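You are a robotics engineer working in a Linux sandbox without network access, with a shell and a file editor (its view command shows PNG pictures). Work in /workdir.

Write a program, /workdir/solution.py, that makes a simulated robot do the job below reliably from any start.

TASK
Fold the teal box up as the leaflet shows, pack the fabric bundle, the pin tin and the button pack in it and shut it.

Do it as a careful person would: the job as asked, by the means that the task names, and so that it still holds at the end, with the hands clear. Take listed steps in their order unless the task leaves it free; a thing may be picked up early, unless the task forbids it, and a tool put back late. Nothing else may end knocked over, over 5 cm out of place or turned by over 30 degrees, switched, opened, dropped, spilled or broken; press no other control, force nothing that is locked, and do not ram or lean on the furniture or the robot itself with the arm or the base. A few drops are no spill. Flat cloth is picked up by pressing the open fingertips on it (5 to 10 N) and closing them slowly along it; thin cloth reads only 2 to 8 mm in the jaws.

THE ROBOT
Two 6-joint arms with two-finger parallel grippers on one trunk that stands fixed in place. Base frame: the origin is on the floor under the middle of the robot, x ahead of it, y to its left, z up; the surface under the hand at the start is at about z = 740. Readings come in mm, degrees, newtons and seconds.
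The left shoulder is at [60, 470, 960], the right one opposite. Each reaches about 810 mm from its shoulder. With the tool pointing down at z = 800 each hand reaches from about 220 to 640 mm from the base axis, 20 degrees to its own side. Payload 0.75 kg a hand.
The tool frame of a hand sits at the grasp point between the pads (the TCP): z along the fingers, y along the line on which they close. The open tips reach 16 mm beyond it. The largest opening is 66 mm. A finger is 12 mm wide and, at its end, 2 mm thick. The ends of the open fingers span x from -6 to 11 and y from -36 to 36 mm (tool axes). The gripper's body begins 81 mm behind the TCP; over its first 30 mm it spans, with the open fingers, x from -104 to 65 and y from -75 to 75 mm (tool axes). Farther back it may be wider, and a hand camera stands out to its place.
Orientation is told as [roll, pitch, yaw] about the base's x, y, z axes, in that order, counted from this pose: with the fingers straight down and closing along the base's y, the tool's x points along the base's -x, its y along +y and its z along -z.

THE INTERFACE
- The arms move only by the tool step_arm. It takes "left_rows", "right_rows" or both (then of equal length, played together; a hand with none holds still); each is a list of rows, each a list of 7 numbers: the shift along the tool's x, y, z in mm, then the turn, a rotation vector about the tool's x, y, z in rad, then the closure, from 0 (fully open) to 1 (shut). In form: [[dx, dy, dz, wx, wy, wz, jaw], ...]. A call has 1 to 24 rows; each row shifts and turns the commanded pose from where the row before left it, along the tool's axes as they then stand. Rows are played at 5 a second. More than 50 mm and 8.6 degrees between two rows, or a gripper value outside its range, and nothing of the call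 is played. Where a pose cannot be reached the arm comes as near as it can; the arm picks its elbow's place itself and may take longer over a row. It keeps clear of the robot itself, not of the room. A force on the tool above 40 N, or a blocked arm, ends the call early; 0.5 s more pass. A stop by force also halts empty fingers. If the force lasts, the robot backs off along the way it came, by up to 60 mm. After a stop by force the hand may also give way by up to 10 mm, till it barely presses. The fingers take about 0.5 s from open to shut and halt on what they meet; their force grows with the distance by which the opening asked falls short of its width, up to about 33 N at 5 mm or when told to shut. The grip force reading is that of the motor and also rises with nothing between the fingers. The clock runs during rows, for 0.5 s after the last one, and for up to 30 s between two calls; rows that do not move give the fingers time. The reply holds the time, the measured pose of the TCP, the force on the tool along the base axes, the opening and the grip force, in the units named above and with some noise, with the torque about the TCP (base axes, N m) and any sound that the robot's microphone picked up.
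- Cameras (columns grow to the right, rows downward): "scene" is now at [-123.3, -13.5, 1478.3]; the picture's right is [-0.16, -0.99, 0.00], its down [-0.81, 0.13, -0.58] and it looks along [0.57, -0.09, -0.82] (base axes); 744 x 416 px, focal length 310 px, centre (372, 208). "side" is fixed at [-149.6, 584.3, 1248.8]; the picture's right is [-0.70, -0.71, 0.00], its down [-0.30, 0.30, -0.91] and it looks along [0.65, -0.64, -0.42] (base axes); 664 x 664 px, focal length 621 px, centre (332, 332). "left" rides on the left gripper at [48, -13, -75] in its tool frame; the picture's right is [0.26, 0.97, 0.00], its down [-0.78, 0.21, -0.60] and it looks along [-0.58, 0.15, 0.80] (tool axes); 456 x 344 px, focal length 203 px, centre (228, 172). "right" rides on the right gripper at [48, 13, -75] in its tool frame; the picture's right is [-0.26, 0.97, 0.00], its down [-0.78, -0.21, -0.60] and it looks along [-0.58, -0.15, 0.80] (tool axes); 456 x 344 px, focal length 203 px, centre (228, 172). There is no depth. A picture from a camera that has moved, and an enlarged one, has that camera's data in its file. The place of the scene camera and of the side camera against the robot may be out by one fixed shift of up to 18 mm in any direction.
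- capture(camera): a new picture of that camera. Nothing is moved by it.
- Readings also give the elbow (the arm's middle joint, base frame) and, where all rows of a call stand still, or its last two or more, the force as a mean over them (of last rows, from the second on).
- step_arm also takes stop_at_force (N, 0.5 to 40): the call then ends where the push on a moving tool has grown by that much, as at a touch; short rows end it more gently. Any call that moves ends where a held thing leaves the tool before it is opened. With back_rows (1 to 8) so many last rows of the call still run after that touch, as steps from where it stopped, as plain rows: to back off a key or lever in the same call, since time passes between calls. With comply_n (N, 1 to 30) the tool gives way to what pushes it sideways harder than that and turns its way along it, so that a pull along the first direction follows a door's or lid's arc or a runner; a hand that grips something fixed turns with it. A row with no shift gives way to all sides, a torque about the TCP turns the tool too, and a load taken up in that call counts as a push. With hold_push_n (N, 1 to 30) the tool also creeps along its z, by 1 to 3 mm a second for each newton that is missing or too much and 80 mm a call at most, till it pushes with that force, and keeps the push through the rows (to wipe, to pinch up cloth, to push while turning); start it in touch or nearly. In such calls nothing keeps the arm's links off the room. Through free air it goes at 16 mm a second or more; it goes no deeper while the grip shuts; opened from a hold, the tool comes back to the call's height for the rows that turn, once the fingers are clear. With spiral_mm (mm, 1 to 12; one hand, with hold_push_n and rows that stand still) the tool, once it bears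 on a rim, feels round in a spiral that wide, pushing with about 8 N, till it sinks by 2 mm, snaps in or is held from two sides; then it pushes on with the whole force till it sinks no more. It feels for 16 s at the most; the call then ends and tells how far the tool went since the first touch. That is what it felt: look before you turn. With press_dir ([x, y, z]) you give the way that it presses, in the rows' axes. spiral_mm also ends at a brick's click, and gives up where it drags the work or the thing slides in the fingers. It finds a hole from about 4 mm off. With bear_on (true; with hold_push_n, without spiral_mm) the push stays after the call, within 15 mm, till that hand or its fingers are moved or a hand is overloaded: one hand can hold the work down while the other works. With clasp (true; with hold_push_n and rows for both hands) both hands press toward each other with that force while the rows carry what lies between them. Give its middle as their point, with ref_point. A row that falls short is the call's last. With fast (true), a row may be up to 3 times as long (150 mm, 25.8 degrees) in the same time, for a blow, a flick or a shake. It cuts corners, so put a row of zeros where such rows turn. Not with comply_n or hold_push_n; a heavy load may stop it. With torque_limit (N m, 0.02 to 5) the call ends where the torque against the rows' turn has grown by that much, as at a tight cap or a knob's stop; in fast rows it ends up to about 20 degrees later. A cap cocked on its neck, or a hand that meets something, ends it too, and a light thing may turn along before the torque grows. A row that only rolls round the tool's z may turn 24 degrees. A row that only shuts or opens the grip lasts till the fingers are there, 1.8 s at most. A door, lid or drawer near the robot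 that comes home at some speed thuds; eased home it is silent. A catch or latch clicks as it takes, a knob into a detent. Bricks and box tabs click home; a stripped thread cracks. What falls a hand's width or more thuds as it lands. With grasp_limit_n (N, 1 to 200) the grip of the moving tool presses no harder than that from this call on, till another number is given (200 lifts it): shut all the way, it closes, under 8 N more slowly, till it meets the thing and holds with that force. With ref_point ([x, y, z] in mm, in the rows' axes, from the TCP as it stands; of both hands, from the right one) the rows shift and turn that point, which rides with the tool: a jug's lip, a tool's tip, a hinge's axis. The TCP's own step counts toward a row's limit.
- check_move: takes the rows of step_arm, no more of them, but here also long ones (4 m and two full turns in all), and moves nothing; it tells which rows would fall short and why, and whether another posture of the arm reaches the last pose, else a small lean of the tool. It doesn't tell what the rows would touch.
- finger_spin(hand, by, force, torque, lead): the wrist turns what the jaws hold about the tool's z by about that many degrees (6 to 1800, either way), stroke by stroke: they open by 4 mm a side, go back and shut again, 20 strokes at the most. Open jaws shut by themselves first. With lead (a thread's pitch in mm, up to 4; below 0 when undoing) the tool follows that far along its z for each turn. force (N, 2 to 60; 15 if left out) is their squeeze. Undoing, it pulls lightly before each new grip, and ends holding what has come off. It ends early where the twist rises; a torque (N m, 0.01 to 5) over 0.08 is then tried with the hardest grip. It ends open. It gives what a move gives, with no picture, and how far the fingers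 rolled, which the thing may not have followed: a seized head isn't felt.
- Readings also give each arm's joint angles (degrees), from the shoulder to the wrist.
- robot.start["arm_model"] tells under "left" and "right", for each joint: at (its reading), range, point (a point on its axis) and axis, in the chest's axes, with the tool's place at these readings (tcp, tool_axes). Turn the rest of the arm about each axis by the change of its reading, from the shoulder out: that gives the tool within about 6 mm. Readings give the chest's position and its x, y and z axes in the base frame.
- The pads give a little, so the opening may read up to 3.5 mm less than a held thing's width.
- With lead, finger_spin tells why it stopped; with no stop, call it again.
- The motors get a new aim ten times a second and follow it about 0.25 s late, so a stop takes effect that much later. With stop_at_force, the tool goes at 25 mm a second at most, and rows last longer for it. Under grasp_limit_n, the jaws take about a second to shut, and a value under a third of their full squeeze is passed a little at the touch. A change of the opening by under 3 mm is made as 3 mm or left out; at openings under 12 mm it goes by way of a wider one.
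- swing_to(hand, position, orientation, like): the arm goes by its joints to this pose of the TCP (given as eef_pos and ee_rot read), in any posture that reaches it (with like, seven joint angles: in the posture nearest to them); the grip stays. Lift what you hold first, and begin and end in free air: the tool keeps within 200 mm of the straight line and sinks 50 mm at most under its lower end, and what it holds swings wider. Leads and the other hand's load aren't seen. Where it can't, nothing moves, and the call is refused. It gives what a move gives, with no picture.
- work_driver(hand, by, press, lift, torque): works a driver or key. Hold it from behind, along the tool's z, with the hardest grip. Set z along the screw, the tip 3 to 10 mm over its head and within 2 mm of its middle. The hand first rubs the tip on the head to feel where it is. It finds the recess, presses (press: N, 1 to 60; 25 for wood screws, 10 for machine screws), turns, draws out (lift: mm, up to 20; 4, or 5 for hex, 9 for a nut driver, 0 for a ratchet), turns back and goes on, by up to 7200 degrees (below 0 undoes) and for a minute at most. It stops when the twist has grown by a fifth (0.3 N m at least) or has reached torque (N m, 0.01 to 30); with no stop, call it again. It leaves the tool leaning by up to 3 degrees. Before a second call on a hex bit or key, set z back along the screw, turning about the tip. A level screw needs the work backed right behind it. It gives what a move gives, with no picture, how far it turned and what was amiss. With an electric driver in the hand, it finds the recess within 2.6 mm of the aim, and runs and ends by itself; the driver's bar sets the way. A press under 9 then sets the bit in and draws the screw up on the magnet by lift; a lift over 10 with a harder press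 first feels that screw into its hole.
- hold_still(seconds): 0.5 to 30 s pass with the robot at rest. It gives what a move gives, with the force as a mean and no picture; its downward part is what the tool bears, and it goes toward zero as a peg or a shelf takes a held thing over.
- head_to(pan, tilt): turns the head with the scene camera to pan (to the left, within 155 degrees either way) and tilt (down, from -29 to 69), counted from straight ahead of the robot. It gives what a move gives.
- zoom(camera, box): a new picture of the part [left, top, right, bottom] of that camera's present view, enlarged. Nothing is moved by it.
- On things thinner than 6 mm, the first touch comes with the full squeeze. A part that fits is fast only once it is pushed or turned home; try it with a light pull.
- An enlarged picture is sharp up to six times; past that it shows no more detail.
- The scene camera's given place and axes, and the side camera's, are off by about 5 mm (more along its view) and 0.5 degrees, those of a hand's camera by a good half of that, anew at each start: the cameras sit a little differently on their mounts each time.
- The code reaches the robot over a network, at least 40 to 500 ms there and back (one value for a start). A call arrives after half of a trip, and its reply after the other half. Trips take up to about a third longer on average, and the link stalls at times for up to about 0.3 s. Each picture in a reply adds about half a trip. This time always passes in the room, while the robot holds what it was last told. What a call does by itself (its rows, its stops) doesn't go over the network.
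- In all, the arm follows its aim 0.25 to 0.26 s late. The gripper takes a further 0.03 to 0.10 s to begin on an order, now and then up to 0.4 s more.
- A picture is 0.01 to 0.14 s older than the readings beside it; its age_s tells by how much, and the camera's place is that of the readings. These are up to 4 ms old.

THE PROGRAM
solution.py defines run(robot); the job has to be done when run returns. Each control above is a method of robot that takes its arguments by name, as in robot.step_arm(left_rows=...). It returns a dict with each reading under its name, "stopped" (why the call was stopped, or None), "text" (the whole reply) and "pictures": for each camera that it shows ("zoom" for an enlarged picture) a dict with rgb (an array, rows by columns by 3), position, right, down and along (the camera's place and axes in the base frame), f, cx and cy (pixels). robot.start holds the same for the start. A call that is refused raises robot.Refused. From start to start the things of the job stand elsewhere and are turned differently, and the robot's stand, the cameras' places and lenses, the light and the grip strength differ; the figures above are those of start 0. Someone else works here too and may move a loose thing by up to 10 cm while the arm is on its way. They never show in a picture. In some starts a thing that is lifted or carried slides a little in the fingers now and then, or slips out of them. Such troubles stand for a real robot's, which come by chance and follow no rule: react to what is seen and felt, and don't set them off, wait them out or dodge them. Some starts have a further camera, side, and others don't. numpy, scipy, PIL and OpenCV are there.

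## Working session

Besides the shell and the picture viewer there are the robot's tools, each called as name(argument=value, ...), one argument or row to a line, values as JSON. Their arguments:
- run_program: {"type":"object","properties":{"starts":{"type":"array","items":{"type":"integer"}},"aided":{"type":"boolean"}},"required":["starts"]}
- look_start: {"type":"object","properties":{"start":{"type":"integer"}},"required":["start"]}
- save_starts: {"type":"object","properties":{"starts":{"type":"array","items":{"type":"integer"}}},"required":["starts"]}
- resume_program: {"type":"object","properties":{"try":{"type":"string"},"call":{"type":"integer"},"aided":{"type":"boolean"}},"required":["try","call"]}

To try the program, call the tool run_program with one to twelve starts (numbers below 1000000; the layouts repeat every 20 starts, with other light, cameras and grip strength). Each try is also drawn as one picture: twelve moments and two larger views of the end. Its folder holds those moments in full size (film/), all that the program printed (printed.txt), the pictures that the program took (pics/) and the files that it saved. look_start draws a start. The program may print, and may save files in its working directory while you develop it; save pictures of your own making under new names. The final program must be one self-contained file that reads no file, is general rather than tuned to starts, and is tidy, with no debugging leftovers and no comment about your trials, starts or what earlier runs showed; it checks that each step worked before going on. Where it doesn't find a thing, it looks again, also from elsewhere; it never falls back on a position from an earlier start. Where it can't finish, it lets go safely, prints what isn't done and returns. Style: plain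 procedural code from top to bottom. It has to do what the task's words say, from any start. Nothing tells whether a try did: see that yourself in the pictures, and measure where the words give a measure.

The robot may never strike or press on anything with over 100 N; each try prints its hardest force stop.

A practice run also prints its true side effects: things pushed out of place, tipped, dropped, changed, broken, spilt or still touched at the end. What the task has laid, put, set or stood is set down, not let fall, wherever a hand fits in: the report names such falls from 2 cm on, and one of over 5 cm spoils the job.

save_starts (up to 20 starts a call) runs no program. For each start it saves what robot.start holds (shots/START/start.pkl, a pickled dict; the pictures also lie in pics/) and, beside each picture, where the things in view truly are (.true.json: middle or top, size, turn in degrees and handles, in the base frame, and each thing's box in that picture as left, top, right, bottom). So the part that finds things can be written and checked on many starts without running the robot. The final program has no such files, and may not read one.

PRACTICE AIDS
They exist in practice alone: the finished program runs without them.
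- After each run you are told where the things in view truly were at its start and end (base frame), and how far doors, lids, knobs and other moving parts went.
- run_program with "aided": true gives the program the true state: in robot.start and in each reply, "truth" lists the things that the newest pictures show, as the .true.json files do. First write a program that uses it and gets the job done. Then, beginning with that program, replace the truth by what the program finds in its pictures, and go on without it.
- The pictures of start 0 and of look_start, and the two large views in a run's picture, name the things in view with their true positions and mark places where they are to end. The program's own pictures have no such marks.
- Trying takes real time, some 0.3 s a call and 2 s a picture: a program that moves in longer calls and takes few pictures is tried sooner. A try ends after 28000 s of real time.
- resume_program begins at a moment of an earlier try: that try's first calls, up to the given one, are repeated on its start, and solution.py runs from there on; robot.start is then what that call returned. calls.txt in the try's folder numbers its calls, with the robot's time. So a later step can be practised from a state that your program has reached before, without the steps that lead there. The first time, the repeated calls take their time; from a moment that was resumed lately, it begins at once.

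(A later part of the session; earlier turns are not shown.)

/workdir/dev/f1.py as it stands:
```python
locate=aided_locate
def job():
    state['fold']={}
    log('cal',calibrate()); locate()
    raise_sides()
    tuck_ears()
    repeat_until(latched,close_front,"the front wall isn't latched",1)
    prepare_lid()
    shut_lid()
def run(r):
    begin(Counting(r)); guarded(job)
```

```bash
cd /workdir && wc -l dev/base.py dev/look.py dev/track.py dev/fold.py dev/dbg.py dev/f1.py mk.py && cat dev/base.py
```

```text
  359 dev/base.py
  303 dev/look.py
  159 dev/track.py
  522 dev/fold.py
   60 dev/dbg.py
   11 dev/f1.py
   21 mk.py
 1435 total
import re

import numpy as np
import cv2
from scipy import ndimage
from scipy.optimize import least_squares
from scipy.spatial.transform import Rotation

HANDS = ("left", "right")
TABLE = 740.0
DOWN = np.diag([-1.0, 1.0, -1.0])

robot = None
state = {}


class Trouble(Exception):
    pass


# ---------------------------------------------------------------- small geometry

def turn(v):
    return cv2.Rodrigues(np.asarray(v, float))[0]


def turn_of(R):
    return Rotation.from_matrix(R).as_rotvec()


def rx(a):
    c, s = np.cos(a), np.sin(a)
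    return np.array([[1, 0, 0], [0, c, -s], [0, s, c]])


def ry(a):
    c, s = np.cos(a), np.sin(a)
    return np.array([[c, 0, s], [0, 1, 0], [-s, 0, c]])


def rz(a):
    c, s = np.cos(a), np.sin(a)
    return np.array([[c, -s, 0], [s, c, 0], [0, 0, 1]])


def unit(v):
    v = np.asarray(v, float)
    return v / np.linalg.norm(v)


def wrap(a):
    return (a + np.pi) % (2 * np.pi) - np.pi


def sind(a):
    return np.sin(np.radians(a))


def cosd(a):
    return np.cos(np.radians(a))


# ---------------------------------------------------------------- arm model

SHOULDER = {"left": np.array([60.0, 470.0, 960.0]), "right": np.array([60.0, -470.0, 960.0])}
UPPER_ARM = np.array([59.55, 0.0, 300.0])
FOREARM = 300.0
HAND = 199.7
FLANGE = np.array([[0, 0, 1.0], [0, 1, 0], [-1, 0, 0]])
TIP = np.array([3.0, 0.0, 16.0])
OPENING = 66.0
STIFFNESS = np.array([43, 265, 227, 10.4, 37, 10.4])
LIMITS = np.radians([[-175, -104, 2, -175, -105, -175], [175, 70, 178, 175, 126, 175]])


def chain(hand, q):
    """Elbow, wrist, TCP and tool axes for the joint angles q."""
    upper = rz(q[0]) @ ry(q[1])
    elbow = SHOULDER[hand] + upper @ UPPER_ARM
    fore = upper @ ry(q[2] - np.pi / 2)
    wrist = elbow + FOREARM * fore[:, 0]
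    R = fore @ rx(q[3]) @ ry(q[4]) @ rx(q[5]) @ FLANGE
    return elbow, wrist, wrist + HAND * R[:, 2], R


def push_lead(hand, q, push):
    """How far the aim must lead each joint for the fingertips to push with a force and a torque (N, N mm)."""
    elbow, wrist, p, R = chain(hand, q)
    p = p + R @ TIP
    across = rz(q[0])[:, 1]
    fore = unit(wrist - elbow)
    joints = [(SHOULDER[hand], [0, 0, 1]), (SHOULDER[hand], across), (elbow, across), (wrist, fore),
              (wrist, turn(fore * q[3]) @ across), (wrist, R[:, 2])]
    return np.array([(np.cross(p - at, push[:3]) + push[3:]) @ axis for at, axis in joints]) / 1000 / STIFFNESS


def joints_for(hand, p, R, like):
    """Joint angles of a TCP pose, in the wrist posture nearest to `like`; None if out of reach."""
    w = p - HAND * R[:, 2] - SHOULDER[hand]
    out = np.hypot(w[0], w[1])
    d = np.hypot(out, w[2])
    a = np.linalg.norm(UPPER_ARM)
    if d > a + FOREARM - 0.01:
        return None
    q0 = np.arctan2(w[1], w[0])
    rise = np.arctan2(w[2], out)
    q1 = np.pi / 2 - rise - np.arccos((a * a + d * d - FOREARM ** 2) / (2 * a * d)) - np.arctan2(UPPER_ARM[0], UPPER_ARM[2])
    dip = np.arccos((FOREARM ** 2 + d * d - a * a) / (2 * FOREARM * d)) - rise
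    M = (rz(q0) @ ry(dip)).T @ R @ FLANGE.T
    wrist = np.array([np.arctan2(M[1, 0], -M[2, 0]), np.arccos(np.clip(M[0, 0], -1, 1)), np.arctan2(M[0, 1], M[0, 2])])
    both = [like[3:] + wrap(w - like[3:]) for w in (wrist, wrist * [1, -1, 1] + [np.pi, 0, np.pi])]
    return np.r_[q0, q1, dip - q1 + np.pi / 2, min(both, key=lambda w: np.abs(w - like[3:]).sum())]


def read_pose(hand, reply):
    R = Rotation.from_euler("xyz", reply[hand + "_ee_rot"], degrees=True).as_matrix() @ DOWN
    return np.array(reply[hand + "_eef_pos"], float), R


def read_joints(hand, reply):
    mirror = [-1, 1, 1, 1, 1, 1] if hand == "left" else [1, 1, 1, 1, 1, 1]
    told = np.radians(np.array(reply[hand + "_joint angles"])[[0, 1, 3, 4, 5, 6]]) * mirror
    if hand == "left":
        told[[3, 5]] *= -1
    q = joints_for(hand, *read_pose(hand, reply), told)
    return told if q is None or abs(told[4]) < 0.1 else q


def tip_pose(hand, q):
    """Where the point between the fingertips truly is at the read joint angles q."""
    arm = state[hand]
    _, _, p, R = chain(hand, q + arm["offset"])
    return p + arm["shift"] + R @ TIP, R


def tip_joints(hand, p, R, like):
    arm = state[hand]
    q = joints_for(hand, p - arm["shift"] - R @ TIP, R, like + arm["offset"])
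    return None if q is None else q - arm["offset"]


def tip(hand):
    return tip_pose(hand, state[hand]["q"])


def joint_load(hand, q):
    """Share of its usual gravity load that each joint bears; friction grows with it."""
    elbow, wrist, p, _ = chain(hand, q)
    out = np.array([np.cos(q[0]), np.sin(q[0]), 0])
    e, w, g = ((x - SHOULDER[hand]) @ out for x in (elbow, wrist, (wrist + p) / 2))
    shoulder = (0.85 * e + 0.45 * w + 0.9 * g) / 815
    bend = (0.45 * (w - e) + 0.9 * (g - e)) / 365
    return np.array([1, 0.25 + 0.75 * shoulder, 0.25 + 0.75 * bend, 1, 1, 1])


# ---------------------------------------------------------------- moving

def begin(the_robot):
    global robot
    robot = the_robot
    state["reply"] = robot.start
    for hand in HANDS:
        q = read_joints(hand, robot.start)
        state[hand] = dict(q=q, goal=q, aim=read_pose(hand, robot.start), way=np.zeros(6), trim=np.zeros(6), gap=OPENING, push=np.zeros(6),
                           lag=np.radians([[0.18, 0.8, 0.55, 0.0, 0.48, 0.3], [-0.18, -1.3, -0.85, -0.5, -0.48, 0.0]]),
                           offset=np.zeros(6), shift=np.zeros(3), mount=np.zeros(6))


def note(reply):
    state["reply"] = reply
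    for hand in HANDS:
        state[hand]["q"] = read_joints(hand, reply)


def joint_lead(hand, q, way):
    """How far the aim must lead each joint to overcome its friction."""
    lag = state[hand]["lag"]
    return (lag.mean(0) + way * (lag[0] - lag[1]) / 2) * joint_load(hand, q)


def row_to(hand, q, gap, push):
    """The row that takes the aim to where the joints come to stand at q."""
    arm = state[hand]
    way = np.clip(arm["way"] + (q - arm["goal"]) / np.radians([0.1, 0.15, 0.25, 0.3, 0.3, 0.3]), -1, 1)
    arm["trim"] = arm["trim"] * np.clip(1 - np.abs(way - arm["way"]), 0, 1) * np.exp(-np.abs(q - arm["goal"]) / 0.2)
    arm.update(way=way, goal=q, gap=gap, push=push)
    _, _, p, R = chain(hand, q + joint_lead(hand, q, way) + push_lead(hand, q, push) + arm["trim"])
    p0, R0 = arm["aim"]
    arm["aim"] = (p, R)
    return np.r_[R0.T @ (p - p0), turn_of(R0.T @ R), np.clip(1 - gap / OPENING, 0, 1)]


def split_row(row, n):
    step = turn(row[3:6] / n)
    rows, shift = [], row[:3] / n
    for _ in range(n):
        rows.append([float(x) for x in np.r_[shift, row[3:6] / n, row[6]]])
        shift = step.T @ shift
    return rows


def take_up(hand):
    """After a call that ended early: goes on from where the hand stands."""
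    state[hand].update(goal=state[hand]["q"], aim=read_pose(hand, state["reply"]), way=np.zeros(6), trim=np.zeros(6), push=np.zeros(6))


def play(tracks, **options):
    """Plays lists of (joint angles, finger gap, push), of equal length for both hands; returns why it ended early."""
    rows, owner = {hand: [] for hand in tracks}, []
    for index, points in enumerate(zip(*tracks.values())):
        long = [row_to(hand, *point) for hand, point in zip(tracks, points)]
        n = max(1 + int(max(np.linalg.norm(r[:3]) / 49, np.linalg.norm(r[3:6]) / 0.148)) for r in long)
        owner += [index] * n
        for hand, row in zip(tracks, long):
            rows[hand] += split_row(row, n)
    for k in range(0, len(owner), 24):
        note(robot.step_arm(**{hand + "_rows": rows[hand][k:k + 24] for hand in rows}, **options))
        short = [key + str(value) for key, value in state["reply"].items() if "out of reach" in key]
        stopped = state["reply"]["stopped"] or (short[0] if short else None)
        if stopped:
            held = {hand: [(state[hand]["goal"], state[hand]["gap"], state[hand]["push"])] * (owner[-1] + 1) for hand in HANDS}
            for hand in HANDS:
                take_up(hand)
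            row = re.search(r"row (\d+)", stopped)
            if "left the tool" in stopped and not state.get("carrying"):
                rest = owner[min(k + int(row.group(1)), len(owner) - 1)] if row else owner[-1]
                return play({hand: tracks.get(hand, held[hand])[rest:] for hand in HANDS}, **options)
            return stopped
    return None


def goal(hand):
    return (*tip_pose(hand, state[hand]["goal"]), state[hand]["gap"], state[hand]["push"])


def lay_out(paths, speed, swivel):
    """Joint tracks along straight lines through the stations (tip point, tool axes, finger gap)."""
    last = {hand: goal(hand) for hand in paths}
    q = {hand: state[hand]["goal"] for hand in paths}
    tracks = {hand: [] for hand in paths}
    for k in range(max(map(len, paths.values()))):
        ends = {hand: path[min(k, len(path) - 1)] for hand, path in paths.items()}
        ends = {hand: (*end[:3], np.concatenate([*end[3:], np.zeros(6)])[:6]) for hand, end in ends.items()}
        twist = {hand: turn_of(last[hand][1].T @ ends[hand][1]) for hand in paths}
        n = max(1 + int(max(np.linalg.norm(ends[h][0] - last[h][0]) / speed, np.linalg.norm(twist[h]) / np.radians(swivel),
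                            np.linalg.norm((ends[h][3] - last[h][3])[:3]) / 4)) for h in paths)
        for hand in paths:
            (p0, R0, g0, f0), (p1, _, g1, f1) = last[hand], ends[hand]
            for s in np.arange(1, n + 1) / n:
                q[hand] = tip_joints(hand, p0 + s * (p1 - p0), R0 @ turn(s * twist[hand]), q[hand])
                if q[hand] is None or (q[hand] < LIMITS[0]).any() or (q[hand] > LIMITS[1]).any():
                    raise Trouble(f"the {hand} hand can't reach {np.round(p1)}")
                tracks[hand].append((q[hand], g0 + s * (g1 - g0), f0 + s * (f1 - f0)))
        last = ends
    return tracks


def learn_friction(hand):
    arm = state[hand]
    aim = joints_for(hand, *arm["aim"], arm["q"])
    if aim is None:
        return
    seen = (aim - arm["q"]) / joint_load(hand, arm["q"])
    for j in range(6):
        if abs(arm["way"][j]) == 1:
            side = int(arm["way"][j] < 0)
            arm["lag"][side, j] += 0.3 * np.clip(seen[j] - arm["lag"][side, j], -0.012, 0.012)


def settle(hands, within=1.0, tries=4):
    """Corrects the aim in free air until the fingertips stand where they should."""
    for _ in range(tries):
        tracks = {}
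        for hand in hands:
            arm = state[hand]
            if np.linalg.norm(tip(hand)[0] - goal(hand)[0]) <= within:
                continue
            miss = arm["goal"] - arm["q"]
            acts = np.abs(miss) > np.radians([0.04, 0.04, 0.06, 0.12, 0.12, 0.5])
            same = miss * arm["way"] > 0
            before = joint_lead(hand, arm["goal"], arm["way"])
            arm["way"] = np.where(acts, np.sign(miss), arm["way"])
            change = joint_lead(hand, arm["goal"], arm["way"]) - before
            arm["trim"] = np.where(acts, np.where(same, arm["trim"] + miss - change, -0.12 * change), arm["trim"])
            tracks[hand] = [(arm["goal"], arm["gap"], arm["push"])] * 2
        if not tracks:
            return
        play(tracks)


def posture(hand, p, R):
    """The usual joint angles for a pose of the fingertips; None if there are none."""
    q = tip_joints(hand, p, R, np.radians([0, 0, 0, 0, 60, 0]))
    if q is not None and q[4] < 0 and abs(q[3]) > np.pi / 3:
        q = tip_joints(hand, p, R, q * [1, 1, 1, 1, -1, 1] + [0, 0, 0, np.pi, 0, np.pi])
    if q is not None:
        q = wrap(q)
    return None if q is None or (q < LIMITS[0]).any() or (q > LIMITS[1]).any() else q


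def lay_out_by_joints(paths, speed):
    """Joint tracks that go from station to station with all joints turning evenly."""
    last = {hand: (state[hand]["goal"], state[hand]["gap"]) for hand in paths}
    tracks = {hand: [] for hand in paths}
    for k in range(max(map(len, paths.values()))):
        ends = {}
        for hand, path in paths.items():
            p, R, gap = path[min(k, len(path) - 1)][:3]
            ends[hand] = (posture(hand, p, R), gap)
            if ends[hand][0] is None:
                raise Trouble(f"the {hand} hand can't reach {np.round(p)}")
        n = max(1 + int(max(np.linalg.norm(tip_pose(h, ends[h][0])[0] - tip_pose(h, last[h][0])[0]) / speed,
                            np.abs(ends[h][0] - last[h][0]).max() / 0.14)) for h in paths)
        for hand in paths:
            (q0, g0), (q1, g1) = last[hand], ends[hand]
            tracks[hand] += [(q0 + s * (q1 - q0), g0 + s * (g1 - g0), np.zeros(6)) for s in np.arange(1, n + 1) / n]
        last = ends
    return tracks


def move(speed=35, swivel=7, within=None, swing=False, **paths):
    options = {k: paths.pop(k) for k in list(paths) if k not in HANDS}
    paths = {hand: path if isinstance(path, list) else [path] for hand, path in paths.items()}
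    tracks = lay_out_by_joints(paths, speed) if swing else lay_out(paths, speed, swivel)
    if within:
        for track in tracks.values():
            track.append(track[-1])
    stopped = play(tracks, **options)
    if stopped:
        raise Trouble(stopped)
    if within:
        for hand in paths:
            learn_friction(hand)
        settle(list(paths), within)


def axes(along, across):
    """Tool axes with the fingers along `along` and closing as nearly as can be along `across`."""
    z = unit(along)
    y = unit(np.asarray(across, float) - z * (z @ across))
    return np.array([np.cross(y, z), y, z]).T



def leaning(hand, p, lean, roll=0):
    """Tool axes at p whose top leans toward the hand's own shoulder, rolled about the fingers."""
    heading = np.arctan2(*(p - SHOULDER[hand])[1::-1])
    return rz(heading) @ ry(np.radians(-lean)) @ DOWN @ rz(np.radians(roll))


def wrist_reach(hand, p, R):
    return np.linalg.norm(p - (HAND + TIP[2]) * R[:, 2] - SHOULDER[hand])


def felt_force(hand):
    """The force at the fingertips that explains best why the joints fall short of their goal."""
    arm = state[hand]
    leads = np.array([push_lead(hand, arm["goal"], f) for f in np.eye(6)[:3]]).T
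    return np.r_[np.linalg.lstsq(leads, arm["goal"] - arm["q"], rcond=None)[0], 0, 0, 0]
```

```bash
cd /workdir && cat dev/look.py
```

```text
# ---------------------------------------------------------------- the blank and the cameras

CARD = 3.0
HALF_OUTLINE = [(0, -193), (27, -193), (29.3, -196.3), (60.3, -196.3), (63, -193), (75.7, -193), (78.6, -138.7), (83, -138.7),
                (83, -86.6), (85, -86.6), (85, -143), (120.3, -143), (130.3, -123), (130.3, -84), (132.5, -84), (132.5, 83.7),
                (130.3, 83.7), (130.3, 121.4), (120.3, 141.7), (85, 141.7), (85, 84), (81.5, 84), (81.5, 137.8), (77.2, 137.8),
                (77.2, 143.6), (84, 145.2), (91.8, 149), (103.3, 161.3), (111.8, 175), (120, 191.6), (120, 277.4), (78, 293.8),
                (77.5, 301.5), (72.3, 301.5), (60.7, 343.8), (0, 343.8)]
SLOT = [(26.4, -82.4), (63.1, -82.4), (63.1, -77.8), (26.4, -77.8)]
MAP_CORNER = np.array([-240.0, -300.0])
MAP_SCALE = 3


def outline_map():
    """Signed distance to the flat blank's outline, on a grid in the blank's own frame."""
    inside = np.zeros((750 * MAP_SCALE, 480 * MAP_SCALE), np.uint8)
    for shape, value in ((HALF_OUTLINE, 1), (SLOT, 0)):
        for side in (1, -1):
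            corners = (np.array(shape) * [side, 1] - MAP_CORNER) * MAP_SCALE
            cv2.fillPoly(inside, [np.round(corners * 16).astype(np.int32)], value, shift=4)
    return (cv2.distanceTransform(1 - inside, cv2.DIST_L2, 5) - cv2.distanceTransform(inside, cv2.DIST_L2, 5)) / MAP_SCALE


def off_outline(xy):
    grid = (xy - MAP_CORNER) * MAP_SCALE
    return ndimage.map_coordinates(state["outline"], [grid[..., 1], grid[..., 0]], order=1, mode="nearest")


def camera_pose(name, picture, q=None):
    """Place and axes (right, down, along) of a picture's camera, corrected by the calibration."""
    at = np.array(picture["position"], float)
    A = Rotation.from_matrix(np.array([picture["right"], picture["down"], picture["along"]], float).T).as_matrix()
    if name == "scene":
        return at + state["scene"][:3], A @ turn(state["scene"][3:])
    q = state[name]["q"] if q is None else q
    _, _, told, T = chain(name, q)
    p, R = tip_pose(name, q)
    mount = state[name]["mount"]
    return p + R @ (T.T @ (at - told) + mount[:3] - TIP), R @ turn(mount[3:]) @ T.T @ A


def take(name, around=None, radius=None):
    """A picture with its calibrated camera; enlarged to the ball of `radius` about `around` if given."""
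    if around is None:
        picture = robot.capture(camera=name)["pictures"][name]
        state[name + " view"] = dict(picture, q=state[name]["q"] if name in HANDS else None)
    else:
        whole = dict(state[name + " view"])
        whole["at"], whole["axes"] = camera_pose(name, whole, whole.get("q"))
        if name in HANDS:
            (p0, R0), (p1, R1) = tip_pose(name, whole["q"]), tip(name)
            whole["at"], whole["axes"] = p1 + R1 @ R0.T @ (whole["at"] - p0), R1 @ R0.T @ whole["axes"]
        height, width = whole["rgb"].shape[:2]
        half = min(max(radius * whole["f"] / np.linalg.norm(around - whole["at"]), height / 12), height / 2)
        half = np.array([half * width / height, half])
        middle = np.clip(project(whole, around), half, [width, height] - half)
        picture = robot.zoom(camera=name, box=[int(x) for x in np.r_[middle - half, middle + half]])["pictures"]["zoom"]
    picture = dict(picture, name=name)
    picture["at"], picture["axes"] = camera_pose(name, picture)
    return picture


def project(picture, points):
    local = (np.asarray(points, float) - picture["at"]) @ picture["axes"]
    return local[..., :2] / local[..., 2:] * picture["f"] + [picture["cx"], picture["cy"]]


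def sight_lines(picture, pixels):
    flat = (np.asarray(pixels, float) - [picture["cx"], picture["cy"]]) / picture["f"]
    return np.concatenate([flat, np.ones_like(flat[..., :1])], -1)


def on_level(picture, pixels, z):
    lines = sight_lines(picture, pixels) @ picture["axes"].T
    return picture["at"] + lines * (z - picture["at"][2]) / np.minimum(lines[..., 2:], -1e-3)


def teal_mask(picture):
    rgb = cv2.GaussianBlur(picture["rgb"].astype(np.float32), (0, 0), 0.7)
    r, g, b = np.moveaxis(rgb, 2, 0)
    return (((g + b) / 2 - r) / (rgb.mean(2) + 20) > 0.25) & (g > 0.85 * b) & (b > 0.7 * g), rgb


def blank_edge(picture):
    """Sub-pixel points where the large teal patches border on something light."""
    mask, rgb = teal_mask(picture)
    count, labels, stats, _ = cv2.connectedComponentsWithStats(mask.astype(np.uint8))
    if count < 2:
        return np.zeros((0, 2)), mask
    mask = np.isin(labels, 1 + np.flatnonzero(stats[1:, 4] > 0.15 * stats[1:, 4].max()))
    contours, _ = cv2.findContours(mask.astype(np.uint8), cv2.RETR_LIST, cv2.CHAIN_APPROX_NONE)
    points = np.concatenate(contours)[:, 0]
    points = points[(points > 5).all(1) & (points < np.array(mask.shape[::-1]) - 6).all(1)]
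    dy, dx = np.gradient(cv2.GaussianBlur(mask.astype(np.float32), (0, 0), 1.5))
    outward = -np.c_[dx[points[:, 1], points[:, 0]], dy[points[:, 1], points[:, 0]]]
    outward /= np.linalg.norm(outward, axis=1, keepdims=True) + 1e-9
    steps = np.arange(-4, 4.1, 0.5)
    across = points[:, None] + outward[:, None] * steps[:, None]
    r, g, b = (ndimage.map_coordinates(rgb[..., k], [across[..., 1], across[..., 0]], order=1) for k in range(3))
    teal = (g + b) / 2 - r
    clear = (r[:, -1] > 0.9 * g[:, 0]) & (teal[:, 0] - teal[:, -1] > 12)
    share = np.clip((teal - teal[:, -1:]) / np.maximum(teal[:, :1] - teal[:, -1:], 1), 0, 1)
    return (points + outward * (steps[0] + 0.5 * (share.sum(1) - 0.5))[:, None])[clear] + 0.5, mask


def slope(function, x, step):
    return np.array([(function(x + d) - function(x - d)) / (2 * step) for d in np.eye(len(x)) * step]).T


def robust_fit(function, x, scales):
    for scale in scales:
        fit = least_squares(function, x, lambda x: slope(function, x, 0.3), loss="cauchy", f_scale=scale, max_nfev=30)
        x = fit.x
    return fit


def find_blank(picture):
    """Middle of the floor panel and turn (x, y, angle) of the flat blank, or None."""
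    pixels, mask = blank_edge(picture)
    if len(pixels) < 150:
        return None
    edge = on_level(picture, pixels[::max(1, len(pixels) // 400)], TABLE + CARD)[:, :2]
    middle = np.median(on_level(picture, np.argwhere(mask)[::20, ::-1], TABLE + CARD)[:, :2], 0)

    def misses(x):
        return off_outline((edge - x[:2]) @ rz(x[2] / 200)[:2, :2])

    guesses = [np.r_[middle + [dx, dy] - rz(a)[:2, 1] * 70, a * 200]
               for a in np.radians(np.arange(0, 360, 6)) for dx in range(-60, 61, 20) for dy in range(-60, 61, 20)]
    guesses.sort(key=lambda x: np.minimum(np.abs(misses(x)), 15).mean())
    fit = min((robust_fit(misses, x, (8, 2)) for x in guesses[:5]), key=lambda fit: fit.cost)
    return fit.x / [1, 1, 200] if np.mean(np.abs(fit.fun) < 8) > 0.7 else None


def blank_frame(place):
    return np.array([place[0], place[1], TABLE]), rz(place[2])


def camera_over_blank(picture, place):
    """The camera's pose in the blank's frame, from the outline, with its weights; None if unclear."""
    pixels, _ = blank_edge(picture)
    if len(pixels) < 120:
        return None
    lines = sight_lines(picture, pixels[::max(1, len(pixels) // 500)])
    origin, B = blank_frame(place)
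    at, A = B.T @ (picture["at"] - origin), B.T @ picture["axes"]

    def misses(x):
        rays = lines @ (turn(x[3:] / 200) @ A).T
        depth = (CARD - at[2] - x[2]) / np.minimum(rays[:, 2], -0.05)
        return np.r_[off_outline((at + x[:3] + rays * depth[:, None])[:, :2]) * picture["f"] / depth, 0.03 * x]

    for start in [np.zeros(6)] + list(np.eye(6)[3:] * 20) + list(np.eye(6)[3:] * -20):
        fit = robust_fit(misses, start, (10, 3, 0.7))
        if np.mean(np.abs(fit.fun[:-6]) < 1.2) > 0.78:
            spread = 4 * np.linalg.inv(fit.jac.T @ fit.jac) + 0.09 * np.eye(6)
            return at + fit.x[:3], turn(fit.x[3:] / 200) @ A, np.linalg.cholesky(np.linalg.inv(spread)).T
    return None


def set_calibration(x):
    """Unpacks the calibration numbers, each in units of its expected size."""
    state["scene"] = x[:6] * np.r_[[12] * 3, [0.009] * 3]
    for hand, y in zip(HANDS, x[6:36].reshape(2, 15)):
        offset = y[:6] * np.radians([1, 0.4, 0.4, 4, 4, 5])
        ahead = np.radians([0, 10, 110, 0, 60, 0])
        shift = chain(hand, ahead)[2] - chain(hand, ahead + offset)[2] + 2.5 * y[6:9]
        state[hand].update(offset=offset, shift=shift, mount=y[9:] * np.r_[[3] * 3, [0.005] * 3])


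def fit_calibration(views, places):
    """Joint offsets, camera mounts and the blank's places that agree best with all views."""
    def misses(x):
        set_calibration(x[:36])
        out = [x[:36]]
        for name, picture, q, index, (at, A, weights) in views:
            origin, B = blank_frame(x[36:].reshape(-1, 3)[index] / [1, 1, 200])
            p, R = camera_pose(name, picture, q)
            out.append(weights @ np.r_[B.T @ (p - origin) - at, 200 * turn_of(B.T @ R @ A.T)])
        return np.concatenate(out)

    x = np.r_[state["calibration"], (np.array(places) * [1, 1, 200]).ravel()]
    fit = least_squares(misses, x, loss="soft_l1", f_scale=3, max_nfev=12)
    state["calibration"] = fit.x[:36]
    set_calibration(fit.x[:36])
    return list(fit.x[36:].reshape(-1, 3) / [1, 1, 200]), np.sqrt(np.mean(fit.fun[36:] ** 2))


def rest_station(hand):
    return np.array([330.0, 400.0 if hand == "left" else -400.0, 980.0]), DOWN, OPENING


def look_for_blank():
    for _ in range(3):
        place = find_blank(take("scene"))
        if place is not None:
            origin, B = blank_frame(place)
            picture = take("scene", origin + B @ [0, 70, 0], 210)
            seen = camera_over_blank(picture, place)
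            if seen:
                return place, picture, seen
        move(**{hand: (rest_station(hand)[0] + [-40, 100 if hand == "left" else -100, 0], DOWN, OPENING) for hand in HANDS})
    raise Trouble("the flat box isn't to be seen")


def survey_stations(hand, place):
    """Poses of varied lean and roll from which the hand's camera sees much of the blank's outline."""
    origin, B = blank_frame(place)
    side = 1 if hand == "left" else -1
    stations = []
    for out, across, roll, height, shift in ((10, 0, 0, 230, 0), (25, 25, -50, 150, -50), (15, 0, -115, 130, 40), (25, -25, -50, 110, 70),
                                             (10, -30, 0, 90, 0), (-5, 0, 50, 120, 60), (15, 0, 115, 110, -30), (30, 22, 50, 130, 0)):
        target = origin + B @ [0, shift - 30 * side, 0]
        heading = np.arctan2(*(target - SHOULDER[hand])[1::-1])
        R = rz(heading) @ ry(np.radians(-out)) @ rx(np.radians(across)) @ DOWN @ rz(np.radians(roll) * side)
        view = R @ [-0.45, 0, 0.89]
        p = target + view * height / view[2]
        p[0] = max(p[0], 300)
        back = unit((SHOULDER[hand] - p) * [1, 1, 0])
        while np.linalg.norm(p - (HAND + TIP[2]) * R[:, 2] - SHOULDER[hand]) > 565:
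            p = p + 10 * back
        if posture(hand, p, R) is not None:
            stations.append((p, R, OPENING))
    return stations


SPOT = np.array([405.0, -25.0, np.radians(195)])


def off_spot(place):
    return max(np.linalg.norm((place - SPOT)[:2]), 200 * abs(wrap(place[2] - SPOT[2])))


def drag_blank(place):
    """Presses on the blank with both hands and slides it toward the spot where it is folded."""
    origin, B = blank_frame(place)
    spots = [np.array([x, y, CARD]) for y in (-140, -100, -60, -20) for x in (0, -40, 40)]
    spots = [s for s in spots if (origin + B @ s)[0] > 300 and np.linalg.norm((origin + B @ s - SHOULDER["left"])[:2]) < 705]
    points = {"left": spots[0], "right": [-20, 220, CARD]} if spots else {"right": [0, 70, CARD]}
    step = np.r_[(SPOT - place)[:2], wrap(SPOT[2] - place[2]) if spots else 0]

    def at(hand, share):
        origin, B = blank_frame(place + share * step)
        return origin + B @ points[hand]

    def tool(hand, share):
        p = at(hand, share)
        lean = next((a for a in range(10, 36, 5) if wrist_reach(hand, p, leaning(hand, p, a)) < 560), 35)
        return leaning(hand, p, lean)

    move(**{hand: (at(hand, 0) + [0, 0, 60], tool(hand, 0), 8) for hand in points}, swing=True, within=4)
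    move(**{hand: (at(hand, 0) - [0, 0, 9], tool(hand, 0), 8) for hand in points}, speed=10)
    high = {hand: [0, 0, tip(hand)[0][2] - TABLE - CARD] for hand in points}
    push = np.array([0, 0, -4.0])
    move(**{hand: [(at(hand, s) + high[hand], tool(hand, s), 8, push) for s in np.linspace(0, 1, 4)] for hand in points}, speed=10)
    for _ in range(2):
        move(**{hand: (*goal(hand)[:3], goal(hand)[3] + np.clip(felt_force(hand), -2, 2) * [1, 1, 0, 0, 0, 0]) for hand in points})
    move(**{hand: [(tip(hand)[0] + [0, 0, z], tool(hand, 1), 8) for z in (10, 90)] for hand in points}, speed=20)
    move(**{hand: rest_station(hand) for hand in HANDS}, speed=45, swing=True)


def bring_to_spot(within):
    for _ in range(4):
        place, picture, seen = look_for_blank()
        if off_spot(place) < within:
            return place, picture, seen
        drag_blank(place)
    raise Trouble("the flat box can't be slid to where both hands reach it")


def calibrate():
    """Finds the blank and, with it as the target, the true geometry of both arms and the cameras."""
    state["outline"] = outline_map()
    state["calibration"] = np.zeros(36)
    set_calibration(state["calibration"])
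    move(**{hand: rest_station(hand) for hand in HANDS}, within=5)
    note(robot.head_to(pan=0, tilt=54))
    place, picture, seen = bring_to_spot(25)
    places, views = [place], [("scene", picture, None, 0, seen)]
    for hand in HANDS:
        for _ in range(3):
            found = []
            for station in survey_stations(hand, places[-1]):
                move(**{hand: station}, speed=45, within=50, swing=True)
                picture = take(hand)
                seen = camera_over_blank(picture, places[-1])
                if seen:
                    found.append((hand, picture, state[hand]["q"], len(places) - 1, seen))
                    if len(found) in (1, 3):
                        places, _ = fit_calibration(views + found, places)
            move(**{hand: rest_station(hand)}, speed=45, swing=True)
            place, picture, seen = look_for_blank()
            if np.linalg.norm((place - places[-1])[:2]) < 4 and abs(wrap(place[2] - places[-1][2])) < 0.02 and len(found) >= 5:
                views += found
                break
            places.append(place)
            views.append(("scene", picture, None, len(places) - 1, seen))
        else:
            raise Trouble(f"the {hand} arm can't be calibrated")
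        places, miss = fit_calibration(views, places)
    state["box"] = blank_frame(bring_to_spot(10)[0])
    return miss, len(views)
```

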